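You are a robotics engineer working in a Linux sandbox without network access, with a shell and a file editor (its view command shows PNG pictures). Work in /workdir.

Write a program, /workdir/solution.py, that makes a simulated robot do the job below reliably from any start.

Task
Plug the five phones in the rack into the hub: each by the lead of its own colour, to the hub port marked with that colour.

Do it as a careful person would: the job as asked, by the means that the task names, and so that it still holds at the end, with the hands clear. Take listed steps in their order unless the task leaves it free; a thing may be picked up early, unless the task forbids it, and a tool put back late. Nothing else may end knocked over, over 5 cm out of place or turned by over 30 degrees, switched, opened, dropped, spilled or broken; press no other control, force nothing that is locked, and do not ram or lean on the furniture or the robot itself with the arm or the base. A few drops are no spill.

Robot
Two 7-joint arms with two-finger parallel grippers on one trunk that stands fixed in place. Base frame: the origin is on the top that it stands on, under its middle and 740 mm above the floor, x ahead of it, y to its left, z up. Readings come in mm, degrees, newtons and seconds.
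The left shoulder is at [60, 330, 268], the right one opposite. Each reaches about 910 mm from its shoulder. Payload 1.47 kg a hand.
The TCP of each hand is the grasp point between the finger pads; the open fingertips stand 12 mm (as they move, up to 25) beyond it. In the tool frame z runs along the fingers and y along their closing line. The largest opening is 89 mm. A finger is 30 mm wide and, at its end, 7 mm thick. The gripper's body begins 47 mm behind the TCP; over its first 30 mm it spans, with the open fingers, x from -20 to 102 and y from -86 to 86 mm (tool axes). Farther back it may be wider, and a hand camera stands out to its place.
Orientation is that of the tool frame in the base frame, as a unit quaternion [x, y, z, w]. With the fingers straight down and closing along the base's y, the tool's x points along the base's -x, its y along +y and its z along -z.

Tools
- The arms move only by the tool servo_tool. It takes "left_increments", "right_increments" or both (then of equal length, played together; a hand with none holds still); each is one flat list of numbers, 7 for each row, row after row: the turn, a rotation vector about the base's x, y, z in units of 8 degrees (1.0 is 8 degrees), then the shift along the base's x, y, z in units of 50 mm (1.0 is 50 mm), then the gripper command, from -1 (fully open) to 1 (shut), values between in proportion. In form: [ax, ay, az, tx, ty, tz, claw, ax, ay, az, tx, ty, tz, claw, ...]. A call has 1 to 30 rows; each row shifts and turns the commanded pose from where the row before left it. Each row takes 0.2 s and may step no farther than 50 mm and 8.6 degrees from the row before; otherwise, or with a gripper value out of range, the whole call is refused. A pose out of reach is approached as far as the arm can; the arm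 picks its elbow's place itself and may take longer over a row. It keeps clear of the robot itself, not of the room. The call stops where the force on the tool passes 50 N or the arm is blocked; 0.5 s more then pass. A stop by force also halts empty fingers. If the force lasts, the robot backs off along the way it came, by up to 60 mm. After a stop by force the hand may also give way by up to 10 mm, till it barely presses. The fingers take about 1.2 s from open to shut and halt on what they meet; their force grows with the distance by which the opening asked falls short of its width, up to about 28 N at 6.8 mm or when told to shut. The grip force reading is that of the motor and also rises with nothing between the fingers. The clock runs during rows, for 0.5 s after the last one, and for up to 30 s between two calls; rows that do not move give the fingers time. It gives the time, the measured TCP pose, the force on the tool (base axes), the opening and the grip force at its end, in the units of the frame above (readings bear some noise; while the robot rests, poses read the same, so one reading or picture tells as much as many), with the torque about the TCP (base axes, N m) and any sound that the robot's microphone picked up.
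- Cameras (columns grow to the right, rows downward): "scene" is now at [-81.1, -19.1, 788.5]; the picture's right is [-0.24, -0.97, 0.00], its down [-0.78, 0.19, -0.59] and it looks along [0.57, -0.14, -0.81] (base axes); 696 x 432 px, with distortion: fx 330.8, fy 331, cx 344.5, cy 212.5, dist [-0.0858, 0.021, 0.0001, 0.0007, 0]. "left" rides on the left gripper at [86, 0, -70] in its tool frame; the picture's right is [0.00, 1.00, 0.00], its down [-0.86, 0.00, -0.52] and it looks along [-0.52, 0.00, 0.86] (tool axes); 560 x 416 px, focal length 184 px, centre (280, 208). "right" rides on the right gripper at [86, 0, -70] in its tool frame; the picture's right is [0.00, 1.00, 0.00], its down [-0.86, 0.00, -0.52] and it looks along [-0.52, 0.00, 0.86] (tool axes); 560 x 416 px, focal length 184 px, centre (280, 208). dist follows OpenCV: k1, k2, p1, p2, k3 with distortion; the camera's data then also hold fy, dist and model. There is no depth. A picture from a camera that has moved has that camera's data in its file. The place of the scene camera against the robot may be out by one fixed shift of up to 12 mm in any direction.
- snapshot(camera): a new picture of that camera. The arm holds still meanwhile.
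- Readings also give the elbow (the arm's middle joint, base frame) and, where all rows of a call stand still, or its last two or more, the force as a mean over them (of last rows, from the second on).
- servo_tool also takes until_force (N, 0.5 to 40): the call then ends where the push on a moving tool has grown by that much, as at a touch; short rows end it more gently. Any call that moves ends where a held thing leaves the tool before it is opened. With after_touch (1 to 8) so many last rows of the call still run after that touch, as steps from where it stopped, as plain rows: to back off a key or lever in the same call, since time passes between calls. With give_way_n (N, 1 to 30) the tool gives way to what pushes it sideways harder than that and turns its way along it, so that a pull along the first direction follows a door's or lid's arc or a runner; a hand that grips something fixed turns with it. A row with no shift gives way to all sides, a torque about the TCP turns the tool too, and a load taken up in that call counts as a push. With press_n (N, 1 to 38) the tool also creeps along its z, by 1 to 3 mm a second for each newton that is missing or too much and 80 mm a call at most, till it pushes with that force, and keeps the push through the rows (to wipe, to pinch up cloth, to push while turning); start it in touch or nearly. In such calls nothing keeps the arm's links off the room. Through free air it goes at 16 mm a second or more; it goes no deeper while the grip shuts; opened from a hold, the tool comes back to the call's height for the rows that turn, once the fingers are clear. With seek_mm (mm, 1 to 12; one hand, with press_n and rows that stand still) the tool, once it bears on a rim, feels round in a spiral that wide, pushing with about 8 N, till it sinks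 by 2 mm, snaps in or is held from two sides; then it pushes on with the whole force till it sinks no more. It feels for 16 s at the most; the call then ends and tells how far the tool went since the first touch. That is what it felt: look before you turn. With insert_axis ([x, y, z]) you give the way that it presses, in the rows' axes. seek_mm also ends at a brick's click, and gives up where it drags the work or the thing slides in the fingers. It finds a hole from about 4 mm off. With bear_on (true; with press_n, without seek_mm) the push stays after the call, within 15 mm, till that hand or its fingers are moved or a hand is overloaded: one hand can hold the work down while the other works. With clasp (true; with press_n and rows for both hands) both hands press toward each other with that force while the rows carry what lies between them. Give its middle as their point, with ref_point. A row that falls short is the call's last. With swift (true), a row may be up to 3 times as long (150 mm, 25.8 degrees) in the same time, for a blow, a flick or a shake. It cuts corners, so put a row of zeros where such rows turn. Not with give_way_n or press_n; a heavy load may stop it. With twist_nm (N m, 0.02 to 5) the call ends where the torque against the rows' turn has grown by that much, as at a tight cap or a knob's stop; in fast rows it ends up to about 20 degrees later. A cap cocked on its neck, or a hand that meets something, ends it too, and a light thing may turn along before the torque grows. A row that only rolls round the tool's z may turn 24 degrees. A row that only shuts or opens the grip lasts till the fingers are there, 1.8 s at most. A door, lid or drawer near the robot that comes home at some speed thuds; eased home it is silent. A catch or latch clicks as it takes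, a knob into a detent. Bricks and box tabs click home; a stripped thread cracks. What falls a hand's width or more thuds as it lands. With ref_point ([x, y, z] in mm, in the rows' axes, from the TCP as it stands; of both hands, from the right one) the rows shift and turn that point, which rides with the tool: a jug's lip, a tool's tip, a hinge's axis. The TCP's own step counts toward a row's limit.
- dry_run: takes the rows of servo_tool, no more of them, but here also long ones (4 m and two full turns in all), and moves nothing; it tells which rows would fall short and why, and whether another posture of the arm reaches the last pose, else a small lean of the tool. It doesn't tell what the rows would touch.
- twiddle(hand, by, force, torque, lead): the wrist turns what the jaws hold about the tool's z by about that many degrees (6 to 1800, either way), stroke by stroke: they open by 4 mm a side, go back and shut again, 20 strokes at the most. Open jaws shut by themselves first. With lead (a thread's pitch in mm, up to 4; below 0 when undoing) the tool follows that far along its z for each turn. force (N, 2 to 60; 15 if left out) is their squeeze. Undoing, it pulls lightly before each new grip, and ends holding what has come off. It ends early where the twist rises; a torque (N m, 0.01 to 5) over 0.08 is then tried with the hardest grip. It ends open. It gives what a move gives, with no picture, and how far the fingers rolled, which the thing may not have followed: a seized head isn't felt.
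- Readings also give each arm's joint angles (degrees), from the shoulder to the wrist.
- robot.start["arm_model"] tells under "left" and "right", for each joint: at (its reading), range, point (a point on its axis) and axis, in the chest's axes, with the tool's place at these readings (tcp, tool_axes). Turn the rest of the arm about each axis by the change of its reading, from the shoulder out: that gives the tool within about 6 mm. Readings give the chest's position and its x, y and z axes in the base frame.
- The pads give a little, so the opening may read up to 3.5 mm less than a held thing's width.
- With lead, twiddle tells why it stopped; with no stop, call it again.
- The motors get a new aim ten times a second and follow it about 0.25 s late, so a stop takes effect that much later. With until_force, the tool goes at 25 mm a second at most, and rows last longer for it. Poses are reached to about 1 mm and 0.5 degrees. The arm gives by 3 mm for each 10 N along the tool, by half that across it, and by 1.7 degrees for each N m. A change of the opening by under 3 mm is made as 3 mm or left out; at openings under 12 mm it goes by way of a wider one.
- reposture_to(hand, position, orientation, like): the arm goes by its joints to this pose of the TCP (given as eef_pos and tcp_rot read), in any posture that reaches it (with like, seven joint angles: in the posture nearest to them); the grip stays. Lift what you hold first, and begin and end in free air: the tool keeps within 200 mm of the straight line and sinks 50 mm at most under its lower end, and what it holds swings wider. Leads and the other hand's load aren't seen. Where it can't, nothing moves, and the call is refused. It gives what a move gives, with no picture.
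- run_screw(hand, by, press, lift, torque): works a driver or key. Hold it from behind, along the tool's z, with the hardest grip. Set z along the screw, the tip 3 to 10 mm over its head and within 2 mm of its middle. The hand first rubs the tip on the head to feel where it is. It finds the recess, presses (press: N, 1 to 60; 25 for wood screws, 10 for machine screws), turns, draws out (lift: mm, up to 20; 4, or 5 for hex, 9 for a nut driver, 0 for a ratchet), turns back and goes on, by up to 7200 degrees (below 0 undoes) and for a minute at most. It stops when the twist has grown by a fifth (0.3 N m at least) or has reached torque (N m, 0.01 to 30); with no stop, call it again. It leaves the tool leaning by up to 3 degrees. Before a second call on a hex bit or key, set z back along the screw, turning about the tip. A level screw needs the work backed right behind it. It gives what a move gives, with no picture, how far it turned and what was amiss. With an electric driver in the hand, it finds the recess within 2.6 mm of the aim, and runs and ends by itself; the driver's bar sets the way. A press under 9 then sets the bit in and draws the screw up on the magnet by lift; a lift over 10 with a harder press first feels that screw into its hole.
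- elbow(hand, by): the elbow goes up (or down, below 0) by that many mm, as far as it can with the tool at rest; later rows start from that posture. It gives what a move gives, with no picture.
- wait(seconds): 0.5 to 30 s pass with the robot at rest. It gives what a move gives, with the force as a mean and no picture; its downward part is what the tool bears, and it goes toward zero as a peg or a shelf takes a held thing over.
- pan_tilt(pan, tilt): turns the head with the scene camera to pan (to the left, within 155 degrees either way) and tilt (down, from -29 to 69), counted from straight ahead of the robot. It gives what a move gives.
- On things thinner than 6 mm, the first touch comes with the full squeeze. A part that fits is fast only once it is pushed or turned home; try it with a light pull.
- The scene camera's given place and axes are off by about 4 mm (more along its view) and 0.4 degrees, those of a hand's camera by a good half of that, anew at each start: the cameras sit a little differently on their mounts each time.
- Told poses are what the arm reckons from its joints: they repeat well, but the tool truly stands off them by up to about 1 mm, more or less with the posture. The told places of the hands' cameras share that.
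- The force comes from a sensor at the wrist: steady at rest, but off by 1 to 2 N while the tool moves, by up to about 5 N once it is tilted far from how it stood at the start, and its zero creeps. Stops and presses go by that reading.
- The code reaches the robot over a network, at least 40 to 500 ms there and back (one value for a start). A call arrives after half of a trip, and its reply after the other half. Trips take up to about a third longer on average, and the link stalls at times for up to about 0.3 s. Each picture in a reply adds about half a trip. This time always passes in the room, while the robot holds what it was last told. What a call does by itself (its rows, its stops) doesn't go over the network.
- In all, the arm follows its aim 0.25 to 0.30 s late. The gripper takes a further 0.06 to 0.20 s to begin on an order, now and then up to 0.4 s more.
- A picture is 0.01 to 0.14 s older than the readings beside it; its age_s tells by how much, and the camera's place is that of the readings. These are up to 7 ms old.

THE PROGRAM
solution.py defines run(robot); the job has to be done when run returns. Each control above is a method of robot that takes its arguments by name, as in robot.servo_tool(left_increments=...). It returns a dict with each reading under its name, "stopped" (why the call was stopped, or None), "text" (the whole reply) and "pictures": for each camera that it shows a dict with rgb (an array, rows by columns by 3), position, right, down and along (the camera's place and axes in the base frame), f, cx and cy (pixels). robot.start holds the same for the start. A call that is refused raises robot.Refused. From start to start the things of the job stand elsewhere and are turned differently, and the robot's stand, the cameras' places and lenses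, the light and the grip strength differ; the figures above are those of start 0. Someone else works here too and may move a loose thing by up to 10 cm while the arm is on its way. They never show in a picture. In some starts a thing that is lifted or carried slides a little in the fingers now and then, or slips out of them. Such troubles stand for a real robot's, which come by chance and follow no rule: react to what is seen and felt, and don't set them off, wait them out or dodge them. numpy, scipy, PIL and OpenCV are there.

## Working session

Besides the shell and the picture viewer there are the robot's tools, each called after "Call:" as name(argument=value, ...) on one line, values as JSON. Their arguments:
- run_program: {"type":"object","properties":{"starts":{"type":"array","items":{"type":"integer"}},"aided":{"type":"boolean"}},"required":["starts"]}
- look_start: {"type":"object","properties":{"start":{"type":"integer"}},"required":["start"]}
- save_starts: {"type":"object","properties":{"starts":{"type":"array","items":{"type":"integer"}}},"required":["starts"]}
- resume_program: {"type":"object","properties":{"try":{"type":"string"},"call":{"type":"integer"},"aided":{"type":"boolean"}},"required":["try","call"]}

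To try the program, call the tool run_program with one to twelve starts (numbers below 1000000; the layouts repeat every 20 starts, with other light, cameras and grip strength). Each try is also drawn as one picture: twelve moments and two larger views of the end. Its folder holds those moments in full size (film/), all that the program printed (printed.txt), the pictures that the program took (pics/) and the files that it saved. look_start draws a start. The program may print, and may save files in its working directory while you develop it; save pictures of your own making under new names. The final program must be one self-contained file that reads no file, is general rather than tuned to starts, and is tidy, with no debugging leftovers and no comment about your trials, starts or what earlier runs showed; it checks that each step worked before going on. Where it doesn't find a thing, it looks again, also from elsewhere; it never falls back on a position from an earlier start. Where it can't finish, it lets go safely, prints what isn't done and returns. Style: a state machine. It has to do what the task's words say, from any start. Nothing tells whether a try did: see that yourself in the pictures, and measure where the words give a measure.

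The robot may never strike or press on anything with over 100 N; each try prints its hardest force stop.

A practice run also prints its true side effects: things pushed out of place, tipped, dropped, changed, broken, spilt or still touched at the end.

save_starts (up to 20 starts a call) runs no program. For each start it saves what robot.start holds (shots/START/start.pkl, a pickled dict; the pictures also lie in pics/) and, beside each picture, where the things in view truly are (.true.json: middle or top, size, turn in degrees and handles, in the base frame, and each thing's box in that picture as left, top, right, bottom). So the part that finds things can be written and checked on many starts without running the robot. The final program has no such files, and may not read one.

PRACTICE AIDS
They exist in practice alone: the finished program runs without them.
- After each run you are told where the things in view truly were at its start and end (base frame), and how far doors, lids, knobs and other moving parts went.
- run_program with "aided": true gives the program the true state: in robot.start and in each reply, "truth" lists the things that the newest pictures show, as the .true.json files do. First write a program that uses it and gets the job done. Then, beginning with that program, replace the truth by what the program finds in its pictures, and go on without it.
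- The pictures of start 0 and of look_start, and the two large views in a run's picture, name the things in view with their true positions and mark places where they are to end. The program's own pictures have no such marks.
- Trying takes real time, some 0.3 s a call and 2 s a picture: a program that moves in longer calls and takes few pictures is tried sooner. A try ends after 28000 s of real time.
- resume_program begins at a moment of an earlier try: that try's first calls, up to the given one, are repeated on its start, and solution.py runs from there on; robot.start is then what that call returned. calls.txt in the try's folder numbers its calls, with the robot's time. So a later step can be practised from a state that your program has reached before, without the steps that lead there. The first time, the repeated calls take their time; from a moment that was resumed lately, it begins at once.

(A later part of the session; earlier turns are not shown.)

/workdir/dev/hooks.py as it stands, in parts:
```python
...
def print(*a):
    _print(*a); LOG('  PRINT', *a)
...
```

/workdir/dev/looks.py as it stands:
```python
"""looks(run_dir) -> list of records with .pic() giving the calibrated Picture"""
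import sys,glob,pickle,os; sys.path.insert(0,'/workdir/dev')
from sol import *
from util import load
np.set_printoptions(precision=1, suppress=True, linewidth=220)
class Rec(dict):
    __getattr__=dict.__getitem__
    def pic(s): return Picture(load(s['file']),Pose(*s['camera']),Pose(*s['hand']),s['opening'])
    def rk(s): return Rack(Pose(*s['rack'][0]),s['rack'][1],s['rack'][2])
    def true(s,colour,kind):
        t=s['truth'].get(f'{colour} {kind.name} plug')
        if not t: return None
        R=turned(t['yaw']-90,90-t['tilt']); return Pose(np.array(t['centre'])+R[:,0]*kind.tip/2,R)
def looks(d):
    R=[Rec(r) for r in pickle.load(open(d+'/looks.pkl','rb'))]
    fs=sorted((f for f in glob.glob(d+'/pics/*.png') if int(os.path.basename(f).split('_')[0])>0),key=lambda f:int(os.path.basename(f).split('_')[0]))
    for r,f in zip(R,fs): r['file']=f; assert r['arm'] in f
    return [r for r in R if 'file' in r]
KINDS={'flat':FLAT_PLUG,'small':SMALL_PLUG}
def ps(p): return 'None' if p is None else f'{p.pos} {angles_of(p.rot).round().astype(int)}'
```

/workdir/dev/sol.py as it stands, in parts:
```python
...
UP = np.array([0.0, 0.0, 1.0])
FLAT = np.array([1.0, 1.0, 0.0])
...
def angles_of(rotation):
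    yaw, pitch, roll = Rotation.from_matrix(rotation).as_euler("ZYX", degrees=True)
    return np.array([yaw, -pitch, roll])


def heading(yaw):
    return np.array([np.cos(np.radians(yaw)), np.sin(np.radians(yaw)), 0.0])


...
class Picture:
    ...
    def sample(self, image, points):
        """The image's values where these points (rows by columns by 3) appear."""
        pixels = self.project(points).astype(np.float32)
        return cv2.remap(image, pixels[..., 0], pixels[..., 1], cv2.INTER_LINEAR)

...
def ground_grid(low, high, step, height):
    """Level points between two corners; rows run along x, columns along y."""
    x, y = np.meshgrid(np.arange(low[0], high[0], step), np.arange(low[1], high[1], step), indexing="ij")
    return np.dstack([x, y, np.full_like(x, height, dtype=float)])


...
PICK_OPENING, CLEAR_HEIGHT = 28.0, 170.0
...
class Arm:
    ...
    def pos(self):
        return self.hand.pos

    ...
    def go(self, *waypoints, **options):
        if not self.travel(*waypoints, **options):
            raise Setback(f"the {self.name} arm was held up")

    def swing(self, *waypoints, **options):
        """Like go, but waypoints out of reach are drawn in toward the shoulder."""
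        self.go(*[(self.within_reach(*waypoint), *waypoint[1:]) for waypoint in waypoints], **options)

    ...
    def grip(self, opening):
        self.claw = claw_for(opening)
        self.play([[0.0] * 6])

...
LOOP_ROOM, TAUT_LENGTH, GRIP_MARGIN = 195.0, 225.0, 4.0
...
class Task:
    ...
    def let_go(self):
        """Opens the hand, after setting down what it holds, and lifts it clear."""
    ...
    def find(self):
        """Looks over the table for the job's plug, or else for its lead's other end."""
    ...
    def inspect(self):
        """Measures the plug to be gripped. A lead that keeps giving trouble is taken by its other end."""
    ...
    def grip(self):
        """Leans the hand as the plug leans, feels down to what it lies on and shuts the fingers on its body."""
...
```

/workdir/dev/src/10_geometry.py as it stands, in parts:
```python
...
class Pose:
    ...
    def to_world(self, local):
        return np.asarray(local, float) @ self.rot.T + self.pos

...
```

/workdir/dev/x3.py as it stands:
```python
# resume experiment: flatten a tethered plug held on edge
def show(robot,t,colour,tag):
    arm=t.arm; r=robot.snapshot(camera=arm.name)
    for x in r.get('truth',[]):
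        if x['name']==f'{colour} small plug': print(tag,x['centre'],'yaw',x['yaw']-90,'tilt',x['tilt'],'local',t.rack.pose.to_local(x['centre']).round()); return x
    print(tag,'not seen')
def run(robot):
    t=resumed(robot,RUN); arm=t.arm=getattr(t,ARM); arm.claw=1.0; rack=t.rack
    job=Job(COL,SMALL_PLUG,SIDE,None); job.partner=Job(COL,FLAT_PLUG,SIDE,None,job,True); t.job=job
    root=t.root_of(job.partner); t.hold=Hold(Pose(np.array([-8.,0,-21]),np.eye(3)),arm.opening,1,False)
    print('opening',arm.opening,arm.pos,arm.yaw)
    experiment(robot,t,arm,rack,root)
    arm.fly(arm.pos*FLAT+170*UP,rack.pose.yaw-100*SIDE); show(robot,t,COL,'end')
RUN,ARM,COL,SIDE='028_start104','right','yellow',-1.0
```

View /tmp/a.png

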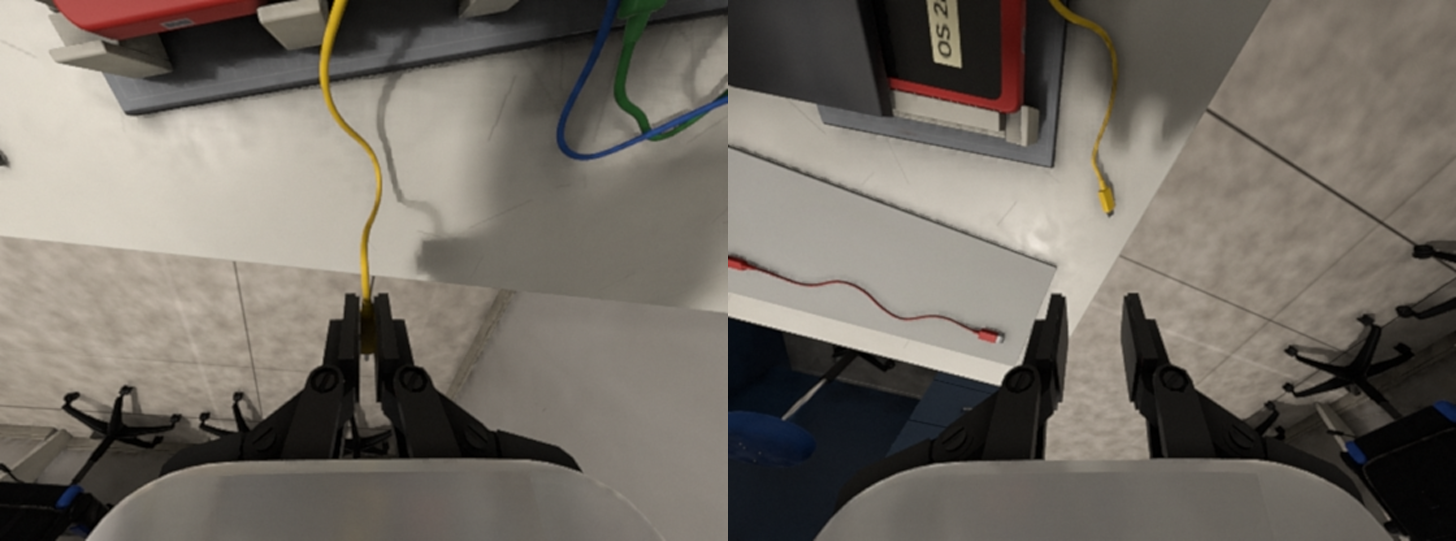

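```bash
cd /workdir; cat > dev/x3a.py <<'E'
def regrip(robot,t,arm):
    job=t.job; job.near=arm.pos*FLAT; job.setbacks=1; t.find(); t.inspect(); show(robot,t,COL,'  lies'); print('  fit',t.plug.pose.pos.round(1),angles_of(t.plug.pose.rot).round()); t.grip(); print('  opening',t.arm.opening)
def experiment(robot,t,arm,rack,root):
    y=rack.pose.yaw; ahead=root+TAUT_LENGTH*rack.pose.rot[:,0]
    for name,bear,dist,yaw,roll,z in (('air90',-55,225,135,90,112),('air90 far',-55,245,125,90,112),('air-opposite',-55,225,135,-70,150)):
        near=root+dist*heading(y+bear); print(name)
        arm.swing((arm.pos*FLAT+120*UP,arm.yaw),(near+max(z,130)*UP,y+yaw),(near+z*UP,y+yaw,0,roll*SIDE),step=12,turn=6); show(robot,t,COL,'  held')
        arm.grip(PICK_OPENING); t.hold=None
        arm.go((arm.pos+60*UP,arm.yaw,0,roll*SIDE),(arm.pos+80*UP,arm.yaw))
        regrip(robot,t,arm)
        if arm.opening>11: break
    t.let_go()
E
cat dev/sol.py dev/shim.py dev/x3.py dev/x3a.py > solution.py
```

```text
(no output)
```

Call:
resume_program(try="028_start104", call=535, aided=true)

```text
start 104: the program ran to its end; ended at 808 s after 31 calls; force stops 0; side effects: none; picture: runs/030_start104/film.png
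truly, at the start (base frame, mm): green lead middle [439.0, -352.0, 7.0]; green flat plug middle [296.0, -355.0, 9.0], turned 91.0 degrees; green small plug middle [580.0, -348.0, 9.0], turned -89.0 degrees; red lead middle [426.0, -314.0, 7.0]; red flat plug middle [570.0, -310.0, 9.0], turned -89.0 degrees; red small plug middle [285.0, -317.0, 9.0], turned 91.0 degrees; purple lead middle [436.0, -276.0, 7.0]; purple flat plug middle [293.0, -279.0, 9.0], turned 91.0 degrees; purple small plug middle [577.0, -272.0, 9.0], turned -89.0 degrees; blue lead middle [422.0, -238.0, 7.0]; blue flat plug middle [566.0, -234.0, 9.0], turned -89.0 degrees; blue small plug middle [281.0, -241.0, 9.0], turned 91.0 degrees; yellow lead middle [432.0, -200.0, 7.0]; yellow flat plug middle [288.0, -203.0, 9.0], turned 91.0 degrees; yellow small plug middle [573.0, -196.0, 9.0], turned -89.0 degrees; flashing hub middle [376.0, 128.0, 86.0], turned 105.0 degrees
truly, at the end (base frame, mm): green lead middle [495.0, 234.0, 44.0]; green flat plug middle [389.0, 239.0, 88.0], turned 108.0 degrees; green small plug middle [494.0, 159.0, 49.0], turned 107.0 degrees; red lead middle [426.0, -314.0, 7.0]; red flat plug middle [570.0, -310.0, 9.0], turned -89.0 degrees; red small plug middle [285.0, -317.0, 9.0], turned 91.0 degrees; purple lead middle [489.0, 256.0, 56.0]; purple flat plug middle [402.0, 188.0, 88.0], turned 104.0 degrees; purple small plug middle [449.0, 329.0, 49.0], turned 105.0 degrees; blue lead middle [512.0, 183.0, 45.0]; blue flat plug middle [416.0, 138.0, 88.0], turned 103.0 degrees; blue small plug middle [472.0, 244.0, 49.0], turned 104.0 degrees; yellow lead middle [556.0, 41.0, 33.0]; yellow flat plug middle [442.0, 37.0, 88.0], turned 104.0 degrees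; yellow small plug middle [602.0, -45.0, 7.0], turned 170.0 degrees; cased phone middle [458.0, -33.0, 49.0], turned 105.0 degrees
opening 7.6 [ 607.3 -105.5   45.6] 94.62009367262196
air90
  held [648.0, -91.0, 113.0] yaw -210.0 tilt 90 local [ 207. -282.  113.]
  lies [602.0, -45.0, 7.0] yaw 80.0 tilt 89 local [ 175. -226.    7.]
  fit [601.8 -42.4   7.1] [80.  2. 37.]
  opening 14.5
end [602.0, -45.0, 7.0] yaw 80.0 tilt 89 local [ 175. -226.    7.]
```

```bash
cd /workdir/dev; cat > t41.py <<'E'
from looks import *
import sys
rows=[]
for d,c in (('028_start104','yellow'),('027_start56','yellow')):
    L=[r for r in looks('/workdir/runs/'+d) if r.job==(c,'small')]
    F=[i for i,r in enumerate(L) if r.where[0]=='plugs_around'][:3]; ims=[]
    for i in F:
        r=L[i]; p=r.pic(); rk=r.rk()
        g=rk.pose.to_world(ground_grid((30,-360),(260,-40),0.6,10.0))[::-1,::-1]
        ims.append(p.sample(cv2.imread(r.file),np.ascontiguousarray(g)))
    rows.append(np.hstack(ims))
cv2.imwrite('/tmp/a.png',np.vstack(rows))
E
python t41.py
```

```text
(no output)
```

View /tmp/a.png

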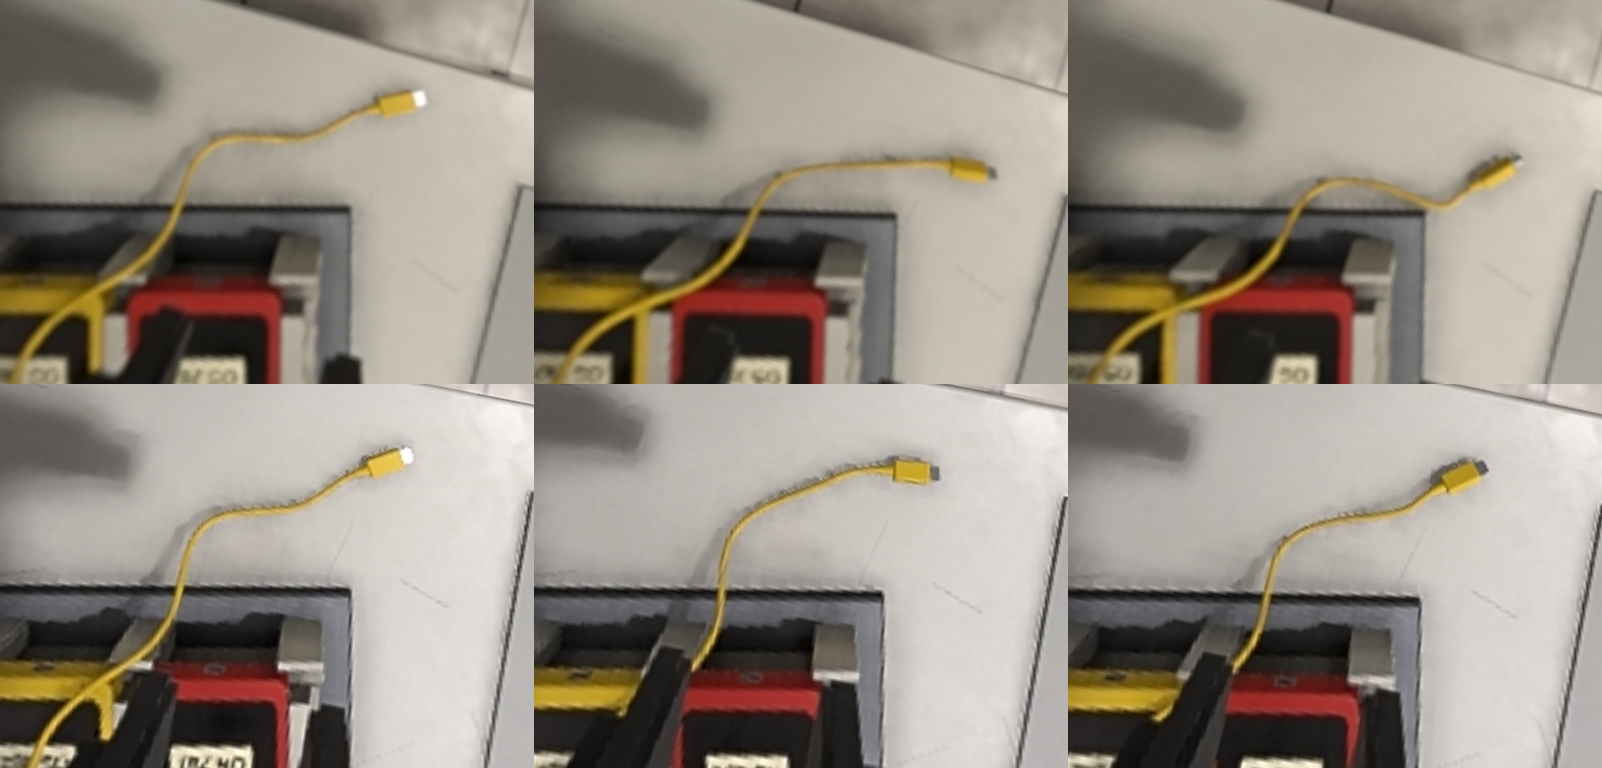

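```bash
cd /workdir; ls; ls dev dev/src; wc -l dev/src/*; cat dev/build.sh; ls runs | tail -20
```

```text
dev
pics
runs
shots
solution.py
start0
tmp
dev:
base.py
build.sh
e1.py
e2.py
e3.py
e4.py
e5.py
e6.py
e7.py
e8.py
e9.py
ed.py
events.py
faults.py
hooks.py
last.sh
looks.py
mont.py
shim.py
sol.py
src
src_014
src_021
src_025
src_026
summ.py
t1.py
t10.py
t11.py
t12.py
t13.py
t14.py
t15.py
t2.py
t20.py
t21.py
t22.py
t23.py
t24.py
t25.py
t26.py
t27.py
t28.py
t3.py
t30.py
t31.py
t32.py
t33.py
t34.py
t35.py
t36.py
t37.py
t38.py
t39.py
t4.py
t40.py
t41.py
t5.py
t6.py
t7.py
t8.py
t9.py
truth.py
util.py
x1.py
x2.py
x3.py
x3a.py

dev/src:
10_geometry.py
20_picture.py
30_rack.py
40_plug.py
50_arm.py
60_insert.py
70_task.py
  130 dev/src/10_geometry.py
  136 dev/src/20_picture.py
  144 dev/src/30_rack.py
   93 dev/src/40_plug.py
  155 dev/src/50_arm.py
   67 dev/src/60_insert.py
  508 dev/src/70_task.py
 1233 total
#!/bin/bash
cd /workdir; cat dev/src/*.py > dev/sol.py
if [ "$1" = dev ]; then cat dev/sol.py dev/hooks.py $2 > solution.py; elif [ "$1" = final ]; then cp dev/sol.py solution.py; fi
027_start56
027_start57
027_start58
027_start59
027_start60
027_start61
028_start100
028_start101
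028_start102
028_start103
028_start104
028_start105
028_start106
028_start107
028_start108
028_start109
028_start110
028_start111
029_start104
030_start104
```

```bash
cd /workdir; cat dev/src/70_task.py
```

```text
# ------------------------------------------------------------- state machine

LOOP_ROOM, TAUT_LENGTH, GRIP_MARGIN = 195.0, 225.0, 4.0
HANGING_HEIGHT, SPARE_LANE = 385.0, -135.0
SIDE_APPROACH = ((14, -45, 35), (14, -45, -15), (14, 0, -15), (14, 0, 0))
MOST_SETBACKS = 10


class State(Enum):
    SURVEY = auto()
    CHOOSE = auto()
    RESURVEY = auto()
    FIND = auto()
    INSPECT = auto()
    GRIP = auto()
    CARRY = auto()
    AIM = auto()
    PUSH = auto()
    PUSH_ON = auto()
    RELEASE = auto()
    PUT_DOWN = auto()
    RECOVER = auto()
    REVIEW = auto()
    DONE = auto()


@dataclass(eq=False)
class Job:
    """One plug to be seated. side: 1 if its lead loops out to the left, -1 to the right."""
    colour: str
    kind: Kind
    side: float
    near: np.ndarray
    partner: "Job" = None
    seated: bool = False
    setbacks: int = 0

    @property
    def tethered(self):
        return self.partner.seated

    @property
    def loose_kinds(self):
        return [self.kind] if self.tethered else [FLAT_PLUG, SMALL_PLUG]

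    def __str__(self):
        return f"the {self.colour} lead to {'the hub' if self.kind is FLAT_PLUG else 'its phone'}"


@dataclass
class Hold:
    """The plug in the fingers: its pose in hand axes, the opening, and how unsure its height is."""
    pose: Pose
    opening: float
    doubt: float
    fit_to_plug_in: bool


class Task:
    def __init__(self, robot):
        self.robot = robot
        self.left, self.right = Arm(robot, "left"), Arm(robot, "right")
        self.arm = self.left
        self.rack = self.job = None
        self.jobs, self.lead_places = [], []
        self.plug = self.other_end = self.hold = self.insertion = None
        self.surveys = self.reviews = 0
        self.rack_is_sure = False

    def run(self):
        state = State.SURVEY
        while state is not State.DONE:
            try:
                state = getattr(self, state.name.lower())()
            except (Setback, self.robot.Refused) as trouble:
                print(f"Setback in {state.name}: {trouble}")
                state = State.CHOOSE if state is State.RECOVER else State.RECOVER
        self.finish()

    # places

    def home_of(self, job):
        """The pose of the job's plug when it is seated."""
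        middle = self.rack.socket(job.colour, job.kind) + (job.kind.length / 2, 0, 0)
        return self.rack.pose.carrying(Pose(middle, np.eye(3)))

    def root_of(self, job):
        """The spot on the table under the cable's root when the job's plug is seated."""
        return self.home_of(job).to_world((job.kind.length / 2, 0, 0)) * FLAT

    def hand_target(self):
        """The TCP, yaw and pitch with which the held plug's tip is level at its socket's mouth."""
        mouth = self.rack.pose.carrying(Pose(self.rack.socket(self.job.colour, self.job.kind), np.eye(3)))
        hand = mouth.carrying(Pose(self.hold.pose.to_world(self.job.kind.nose), self.hold.pose.rot).inverse())
        return hand.pos, hand.yaw, hand.pitch

    def landing(self, job):
        """Where, and along which heading, the job's plug lies best while the lead's other plug is seated.

        That is clear of the finished loops, off the mat, and no farther out than the leads lay.
        """
        root = self.root_of(job.partner)
        places = np.array(self.lead_places or [root + (1000, 1000, 0)])
        outline = cv2.convexHull(places[:, :2].astype(np.float32))

        def cost(yaw):
            spot = root + TAUT_LENGTH * heading(yaw)
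            on_mat = cv2.pointPolygonTest(outline, (float(spot[0]), float(spot[1])), True) + 75
            past_edge = spot[0] - places[:, 0].max() - 35
            room = self.rack.pose.to_local(spot)[0] - LOOP_ROOM - 25 * (job.setbacks % 3)
            return abs(room) + 3 * max(on_mat, 0) + 4 * max(past_edge, 0) + 4 * max(-room - 15, 0) * (job.setbacks == 0)

        yaw = min(self.rack.pose.yaw + job.side * np.arange(20, 80, 2), key=cost)
        return root + TAUT_LENGTH * heading(yaw), yaw

    # looking

    def use(self, arm):
        if arm is not self.arm:
            self.arm.park()
            self.arm = arm
        return arm

    def overlook(self, spot, height):
        """A picture of the table around a spot, by the nearer hand."""
        arm = self.use(self.left if spot[1] > 120 else self.right)
        arm.fly(spot * FLAT + (0.4 * (height - 280), 0.0, height), 0.0)
        arm.unwind()
        return arm.look()

    def sweep(self, near):
        """Spots that cover the table, beginning with the given one."""
        spots = [np.array([x, y, 0.0]) for x in (280.0, 560.0) for y in (-420.0, -140.0, 140.0, 420.0)]
        return [near] + sorted(spots, key=lambda spot: np.linalg.norm(spot - near))

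    def masked(self, picture, colour):
        return picture.gripper() | self.rack.coloured_parts(picture, colour)

    def follow_rack(self, picture, hidden=None):
        """Checks the rack against a picture and follows it if it has moved; tells whether it was made out."""
        pose = fit_rack([picture], self.rack, hidden=hidden)
        if pose is None and (rough := spot_rack([picture])) is not None:
            pose = fit_rack([picture], replace(self.rack, pose=rough), hidden=hidden)
        if pose is not None and self.rack.differs_from(pose, picture.camera.pos):
            self.rack.pose, self.rack_is_sure = pose, False
        return pose is not None

    def circle_hub(self, arm, rough):
        """Pictures of the hub's marks from four poses, and the rack's rough pose in the first."""
        pictures = []
        for turn, height, back in ((0, 260, 20), (-100, 190, 20), (0, 160, -60), (75, 170, 20)):
            yaw = rough.yaw + turn * arm.side
            arm.fly(rough.to_world((MARK_MIDDLE, 0, height)) - back * heading(yaw), yaw)
            pictures.append(arm.look())
            if len(pictures) == 1 and (rough := spot_rack(pictures)) is None:
                raise Setback("the rack is not where it was seen")
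        return pictures, rough

    def calibrate(self, arm, rough):
        """Fixes both the rack and the place of the hand's camera by the hub's marks."""
        pictures, rough = self.circle_hub(arm, rough)
        rack = read_rack(pictures, rough)
        pose = rack and fit_rack(pictures, rack, calibrate=True)
        if pose is None:
            raise Setback("the hub's marks were not made out")
        arm.lens = pictures[0].hand.relative(pictures[0].camera)
        return replace(rack, pose=pose)

    def lead_ends(self, picture, colour, middle):
        """The places of both plugs of a lead that lies stretched out, or nothing."""
        plugs = spot_plugs([picture], colour, [SMALL_PLUG], [self.masked(picture, colour)], middle)
        places = [fits[0].pose.pos for fits in plugs if self.rack.distance(fits[0].pose.pos) > 20]
        return next((pair for pair in combinations(places, 2) if 240 < np.linalg.norm(pair[0] - pair[1]) < 310), ())

    def list_jobs(self):
        """Maps the leads and orders the work from the rack's middle outward, so that loose ends land clear."""
        middle, picture = self.rack.point(80, -RACK_HALF_WIDTH - 130), Picture(self.robot.start["pictures"]["scene"])
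        for height in (360.0, 330.0):
            glimpsed = [place for colour in HUES for place in self.lead_ends(picture, colour, middle)]
            middle = np.mean(glimpsed, axis=0) if glimpsed else middle
            picture = self.overlook(middle, height)
            ends = {colour: self.lead_ends(picture, colour, middle) for colour in HUES}
            if all(ends.values()):
                break
        for colour, b in sorted(self.rack.phones.items(), key=lambda item: (item[1] < 0, abs(item[1]))):
            self.lead_places += ends[colour]
            offset = b - self.rack.ports[colour]
            side = 1.0 if (offset if abs(offset) > 30 else b) > 0 else -1.0
            flat = Job(colour, FLAT_PLUG, side, np.mean(ends[colour] or [middle], axis=0))
            flat.partner = Job(colour, SMALL_PLUG, side, flat.near, flat)
            self.jobs += [flat, flat.partner]

    def plugs_around(self, spot):
        """The loose plugs of the job's lead in two views of a spot, the likeliest to be the job's own first."""
        job = self.job
        pictures = [self.overlook(spot, 230.0 if job.tethered else 330.0)]
        self.arm.fly(self.arm.pos + (0.0, -70.0 * self.arm.side, -20.0), 0.0)
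        pictures.append(self.arm.look())
        hidden = [self.masked(picture, job.colour) for picture in pictures]
        plugs = spot_plugs(pictures, job.colour, job.loose_kinds, hidden, spot, np.arange(5.0, 115.0, 8.0))
        if job.tethered:
            plugs = [fits for fits in plugs if np.linalg.norm(fits[0].pose.pos - self.home_of(job.partner).pos) > 50]
        plugs.sort(key=lambda fits: fits[0].misfit + 0.1 * (self.rack.distance(fits[0].pose.pos) == 0))
        plugs = plugs[:len(job.loose_kinds)]
        plugs.sort(key=lambda fits: sum(fit.misfit * (1 if fit.kind is job.kind else -1) for fit in fits))
        return [fits[0] for fits in plugs]

    def arm_for(self, plug):
        """The arm that reaches the plug and, if it can, the socket too."""
        job = self.job
        socket = self.home_of(job).to_world((35, 0, FINGERTIP))
        arms = [self.left, self.right] if job.tethered and job.side > 0 else [self.right, self.left]
        return max(arms, key=lambda arm: (arm.reaches(plug.pose.to_world((8, 0, 20))), arm.reaches(socket)))

    def measure(self, plug):
        """Fits a plug to three close views; the hand ends just above the grip."""
        job, arm = self.job, self.use(self.arm_for(plug))
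        if job.tethered:
            usual = self.rack.pose.yaw - 100 * job.side
            yaw = usual + wrap(plug.pose.yaw - usual)
        else:
            yaw = arm.easiest_yaw(plug.pose.pos, plug.pose.yaw)
        pictures, hidden = [], []
        for view, offset in enumerate(((-45, 50, 85), (-45, -50, 85), (6, 0, 45))):
            if view == 2:
                yaw += wrap(plug.pose.yaw - yaw)
            goal = arm.within_reach(plug.pose.pos + turned(yaw) @ offset)
            if self.rack.distance(goal) < 25:
                goal[2] = max(goal[2], CLEAR_HEIGHT if self.rack.pose.to_local(goal)[0] < 100 else 115.0)
            if view == 0:
                arm.fly(goal, yaw)
            else:
                arm.go((goal * FLAT + max(goal[2], arm.pos[2]) * UP, yaw), step=25)
                arm.lower((goal, yaw))
            pictures.append(arm.look())
            hidden.append(self.masked(pictures[-1], job.colour))
            spread = (10, 10, 10, 30, 30, 30) if view else (10, 10, 3, 30, 10, 10)
            plug = min((fit_plug(pictures, job.colour, kind, plug.pose, spread, hidden) for kind in job.loose_kinds),
                       key=lambda fit: fit.misfit)
            if plug.misfit > 0.25:
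                raise Setback(f"the {job.colour} plug is not where it was seen")
        return plug

    def shows_seated(self, job, picture):
        home = self.home_of(job)
        hidden = [picture.gripper() | self.rack.coloured_parts(picture, job.colour, 0)]
        seen = fit_plug([picture], job.colour, job.kind, home, (5, 2, 0, 0, 0, 0), hidden)
        return seen.misfit < 0.3 and np.abs(home.to_local(seen.pose.pos)).max() < 4.0

    def confirm_seat(self, job):
        """Looks at the job's socket from above, and from either side if the plug does not show in it."""
        for aside in (0.0, 50.0, -50.0):
            self.arm.fly(self.home_of(job).to_world((-62, aside, 0)) * FLAT + CLEAR_HEIGHT * UP, self.rack.pose.yaw)
            picture = self.arm.look()
            self.follow_rack(picture)
            if self.shows_seated(job, picture):
                return True
        job.seated, job.near = False, self.home_of(job).to_world((60, 0, 0))
        return False

    # handling

    def check_hold(self):
        if self.arm.opening < self.hold.opening - 2.5:
            raise Setback("the plug slipped in the fingers")

    def lift_lead(self, **guard):
        """Peels the whole lead off the table until it hangs from the hand."""
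        arm, yaw, start = self.arm, self.arm.yaw, self.arm.pos * FLAT
        run = self.other_end.pose.pos * FLAT - start if self.other_end else 150 * heading(yaw)
        straight = bearing(start - arm.shoulder)
        easier = straight + np.clip(yaw - straight, -135, 135)
        arm.swing((start + 0.1 * run + max(110, arm.pos[2]) * UP, easier), (start + 0.4 * run + 220 * UP, easier),
                  (start + 0.6 * run + HANGING_HEIGHT * UP, easier, 15), step=25, **guard)
        self.check_hold()

    def lay_lead(self, end, yaw, last):
        """Sets the hanging plug down far out along a heading, then draws the lead back to lie behind the hand."""
        arm, out = self.arm, heading(yaw)
        arm.swing((end + 130 * out + HANGING_HEIGHT * UP, yaw, 20), step=30)
        arm.swing((end + 165 * out + 320 * UP, yaw, 30), step=15)
        arm.pause(1.5)
        self.check_hold()
        arm.swing((end + 165 * out + 262 * UP, yaw, 30), (end + 115 * out + 235 * UP, yaw, 20),
                  (end + 55 * out + 195 * UP, (2 * yaw + last[1]) / 3, 8), last, step=15, turn=5)

    def let_go(self):
        """Opens the hand, after setting down what it holds, and lifts it clear."""
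        arm, holding = self.arm, self.hold and self.arm.opening > 1.5
        self.hold = None
        if holding:
            arm.shift(min(-3 - arm.lowest(), 0) * UP, step=4, until_force=4)
        arm.grip(PICK_OPENING)
        arm.rise(CLEAR_HEIGHT)

    # states

    def survey(self):
        """Finds the rack, calibrates both hand cameras on its marks and lists the jobs."""
        self.surveys += 1
        first = [Picture(data) for data in self.robot.start["pictures"].values()]
        rough = spot_rack(first) if self.surveys == 1 else None
        spots = iter(self.sweep(np.array([380.0, 0.0, 0.0])))
        while rough is None:
            if (spot := next(spots, None)) is None:
                raise Setback("the rack is not in sight")
            rough = spot_rack([self.overlook(spot, 320.0)])
        for arm in (self.left, self.right):
            self.rack = self.calibrate(self.use(arm), rough)
            rough = self.rack.pose
        self.rack_is_sure = True
        self.list_jobs()
        return State.CHOOSE

    def choose(self):
        if not self.jobs:
            return State.SURVEY if self.surveys < 4 else State.DONE
        self.job = next((job for job in self.jobs if not job.seated and job.setbacks < MOST_SETBACKS
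                         and (job.kind is FLAT_PLUG or job.tethered)), None)
        if self.job is None:
            return State.REVIEW
        return State.FIND if self.rack_is_sure else State.RESURVEY

    def resurvey(self):
        """Measures the rack anew after a setback, or when a picture has shown it elsewhere."""
        pictures, rough = self.circle_hub(self.use(self.right), self.rack.pose)
        pose = fit_rack(pictures, replace(self.rack, pose=rough))
        if pose is None:
            raise Setback("the hub's marks were not made out")
        self.rack.pose, self.rack_is_sure = pose, True
        return State.FIND

    def find(self):
        """Looks over the table for the job's plug, or else for its lead's other end."""
        for spot in self.sweep(self.job.near):
            plugs = self.plugs_around(spot)
            if 0 < len(plugs) < len(self.job.loose_kinds):
                plugs = max(plugs, self.plugs_around(plugs[0].pose.to_world((120, 0, 0))), key=len)
            if plugs:
                self.plug, self.other_end = (*plugs, None)[:2]
                self.job.near = np.mean([plug.pose.pos for plug in plugs], axis=0)
                return State.INSPECT
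        raise Setback(f"the {self.job.colour} lead is not in sight")

    def inspect(self):
        """Measures the plug to be gripped. A lead that keeps giving trouble is taken by its other end."""
        if self.other_end and self.job.setbacks % 3 == 2:
            self.plug, self.other_end = self.measure(self.other_end), self.plug
            return State.GRIP
        self.plug = self.measure(self.plug)
        if self.other_end and self.plug.kind is not self.job.kind:
            self.plug, self.other_end = self.measure(self.other_end), self.plug
        return State.GRIP

    def grip(self):
        """Leans the hand as the plug leans, feels down to what it lies on and shuts the fingers on its body."""
        job, arm, plug, kind = self.job, self.arm, self.plug.pose, self.plug.kind
        yaw, pitch, roll = angles_of(plug.rot)
        yaw = arm.yaw + wrap(yaw - arm.yaw)
        possible = min(abs(roll), kind.greatest_roll(plug.pos[2] + 0.7))
        roll = np.sign(roll) * np.clip(possible - 7, 0, 16) * (abs(roll) < 30 and job.setbacks % 2 == 0)
        attitude = (yaw, np.clip(pitch - 2, 0, 22), roll)
        if not arm.reaches(plug.pos + 40 * UP, *attitude):
            attitude = (yaw, 0.0, 0.0)
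        axes, arm.claw = turned(*attitude), claw_for(PICK_OPENING - 0.4 * abs(attitude[2]))
        above = plug.pos + axes @ (FINGER_HALF_WIDTH + GRIP_MARGIN - kind.length / 2, 0, FINGERTIP + 11)
        arm.go((above * FLAT + arm.pos[2] * UP, *attitude), step=10)
        arm.lower((above, *attitude))
        arm.settle(above, 0.7)
        arm.shift(-20 * axes[:, 2], step=2.5, until_force=3)
        floor = arm.lowest() if arm.stopped else -np.inf
        arm.shift(0.5 * UP)
        arm.grip(0)
        if arm.opening < 4.5:
            raise Setback("the fingers missed the plug")
        pose = Pose(arm.hand.to_local(plug.pos) * (1, 0, 1), turned(0, pitch - arm.hand.pitch))
        error = floor + kind.resting_tip_height(pitch, roll) - plug.to_world(kind.nose)[2]
        resting = abs(error) < 2.5
        pose.pos[2] += error if resting else 0.0
        square = kind.fills(arm.opening) and abs(pose.pitch) < 15 and pose.pos[2] > 1 - FINGERTIP
        self.hold = Hold(pose, arm.opening, 0.9 if resting else 1.5, square and kind is job.kind)
        out, *aside = self.home_of(job).to_local(plug.pos)
        if out < kind.tip and np.linalg.norm(aside) < 4:
            return State.PUSH_ON
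        arm.go((arm.pos + 20 * UP, yaw), step=10)
        self.check_hold()
        target, *attitude = self.hand_target()
        if self.hold.fit_to_plug_in and arm.reaches(target + 8 * self.rack.pose.rot[:, 0], *attitude):
            return State.CARRY
        job.setbacks += 1
        return State.PUT_DOWN

    def carry(self):
        """Brings the plug before its socket. A phone is come at from low beside it, which brushes cables away."""
        job, arm, axes = self.job, self.arm, self.rack.pose.rot
        target, yaw, pitch = self.hand_target()
        if job.tethered:
            way_in = SIDE_APPROACH if job.kind is SMALL_PLUG else [(25, 0, 55)]
            arm.swing((arm.pos * FLAT + max(target[2] + 25, arm.pos[2]) * UP, arm.yaw),
                      (target + axes @ (55, 40 * job.side, 35), yaw),
                      *[(target + axes @ offset, yaw, pitch) for offset in way_in], step=12, turn=6)
        else:
            job.partner.near, direction = self.landing(job.partner)
            self.lift_lead()
            self.lay_lead(target * FLAT + axes @ (12, 0, 0), direction, (target + axes @ (25, 0, 55), yaw))
        self.check_hold()
        return State.AIM

    def aim(self):
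        """Measures the socket once more from right in front of it."""
        job, arm, rack = self.job, self.arm, self.rack
        if job.kind is FLAT_PLUG:
            picture = arm.look()
            plug = picture.outline(arm.hand.carrying(self.hold.pose).to_world(box((-25, -9, -6), (40, 9, 6))), 2)
            if not self.follow_rack(picture, plug):
                raise Setback("the hub is not in sight")
        target, *attitude = self.hand_target()
        arm.swing((target + 20 * rack.pose.rot[:, 0], *attitude), step=10, turn=5)
        self.check_hold()
        aside, doubt = (0.0, 0.7) if job.kind is FLAT_PLUG else measure_socket(arm.look(), rack, job.colour)
        self.insertion = Insertion(arm, job.kind, rack.pose.rot, target + aside * rack.pose.rot[:, 1],
                                   attitude, (doubt, self.hold.doubt))
        return State.PUSH

    def push(self):
        if not self.insertion.search():
            self.arm.shift(12 * self.rack.pose.rot[:, 0], step=6)
            raise Setback("the socket was not found by touch")
        return State.RELEASE

    def push_on(self):
        """Pushes home a plug that was found standing in its socket."""
        target, *attitude = self.hand_target()
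        Insertion(self.arm, self.job.kind, self.rack.pose.rot, target, attitude, (1.0, 1.0)).press(18.0)
        self.job.setbacks += 1
        return State.RELEASE

    def release(self):
        """Lets go, lifts the hand clear and looks whether the plug stayed in."""
        job, arm = self.job, self.arm
        job.seated, self.hold = True, None
        arm.grip(job.kind.width + 12)
        arm.travel((arm.pos + 40 * UP, arm.yaw, arm.hand.pitch), step=20)
        arm.claw = claw_for(PICK_OPENING)
        if not self.confirm_seat(job):
            raise Setback("the plug did not stay in")
        return State.CHOOSE

    def put_down(self):
        """Lays the held plug on free table for a fresh grip; one on edge falls flat if set in line with its cable."""
        job, arm, rack = self.job, self.arm, self.rack
        self.hold.fit_to_plug_in = False
        if job.tethered:
            job.near, _ = self.landing(job)
            ahead = self.root_of(job.partner) + TAUT_LENGTH * rack.pose.rot[:, 0]
            yaw, pitch = rack.pose.yaw - 172 * job.side, 0.0
            if job.kind.fills(arm.opening):
                yaw = rack.pose.yaw - (100 + 15 * (job.setbacks % 3)) * job.side
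                pitch = np.clip(-self.hold.pose.pitch, -20, 20)
            arm.swing((arm.pos * FLAT + max(arm.pos[2], 110) * UP, arm.yaw), (ahead + 110 * UP, yaw),
                      (job.near + 95 * UP, yaw, pitch), step=12, turn=6)
        else:
            end = rack.point(SPARE_LANE, 120 * arm.side - rack.pose.pos[1])
            yaw = rack.pose.yaw - 90 * arm.side
            self.lift_lead(until_force=4)
            job.near = end + 140 * heading(yaw)
            self.lay_lead(end + 15 * heading(yaw), yaw, (end + 90 * UP, yaw))
        self.let_go()
        return State.CHOOSE

    def recover(self):
        """Frees the hand after a setback, so that the job can begin afresh."""
        self.arm.pause(0.5)
        self.rack_is_sure = False
        if self.job:
            self.job.setbacks += 1
        if self.hold:
            self.job.near = self.arm.pos * FLAT
        if self.hold and self.hold.fit_to_plug_in and self.arm.opening > 4.5:
            self.arm.shift(10 * self.arm.hand.rot[:, 0], step=6)
            return State.PUT_DOWN
        self.let_go()
        return State.CHOOSE

    def review(self):
        """Looks at every plug once more; any that is not seated is done again."""
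        self.reviews += 1
        for b in (-130.0, 0.0, 130.0) if self.reviews < 4 else ():
            arm = self.use(self.left if b >= 0 else self.right)
            arm.fly(self.rack.point(40, b, 190), self.rack.pose.yaw)
            picture = arm.look()
            self.follow_rack(picture)
            for job in self.jobs:
                in_view = abs(self.rack.socket(job.colour, job.kind)[1] - b) < 65
                if job.seated and in_view and not self.shows_seated(job, picture) and not self.confirm_seat(job):
                    job.setbacks += 1
                    return State.CHOOSE
        return State.DONE

    def finish(self):
        with suppress(Setback, self.robot.Refused):
            self.arm.park()
        undone = [str(job) for job in self.jobs if not job.seated] if self.jobs else ["any lead, as the rack was not found"]
        print("Not plugged in: " + "; ".join(undone) if undone else "All five phones are plugged into the hub.")


def run(robot):
    Task(robot).run()
```

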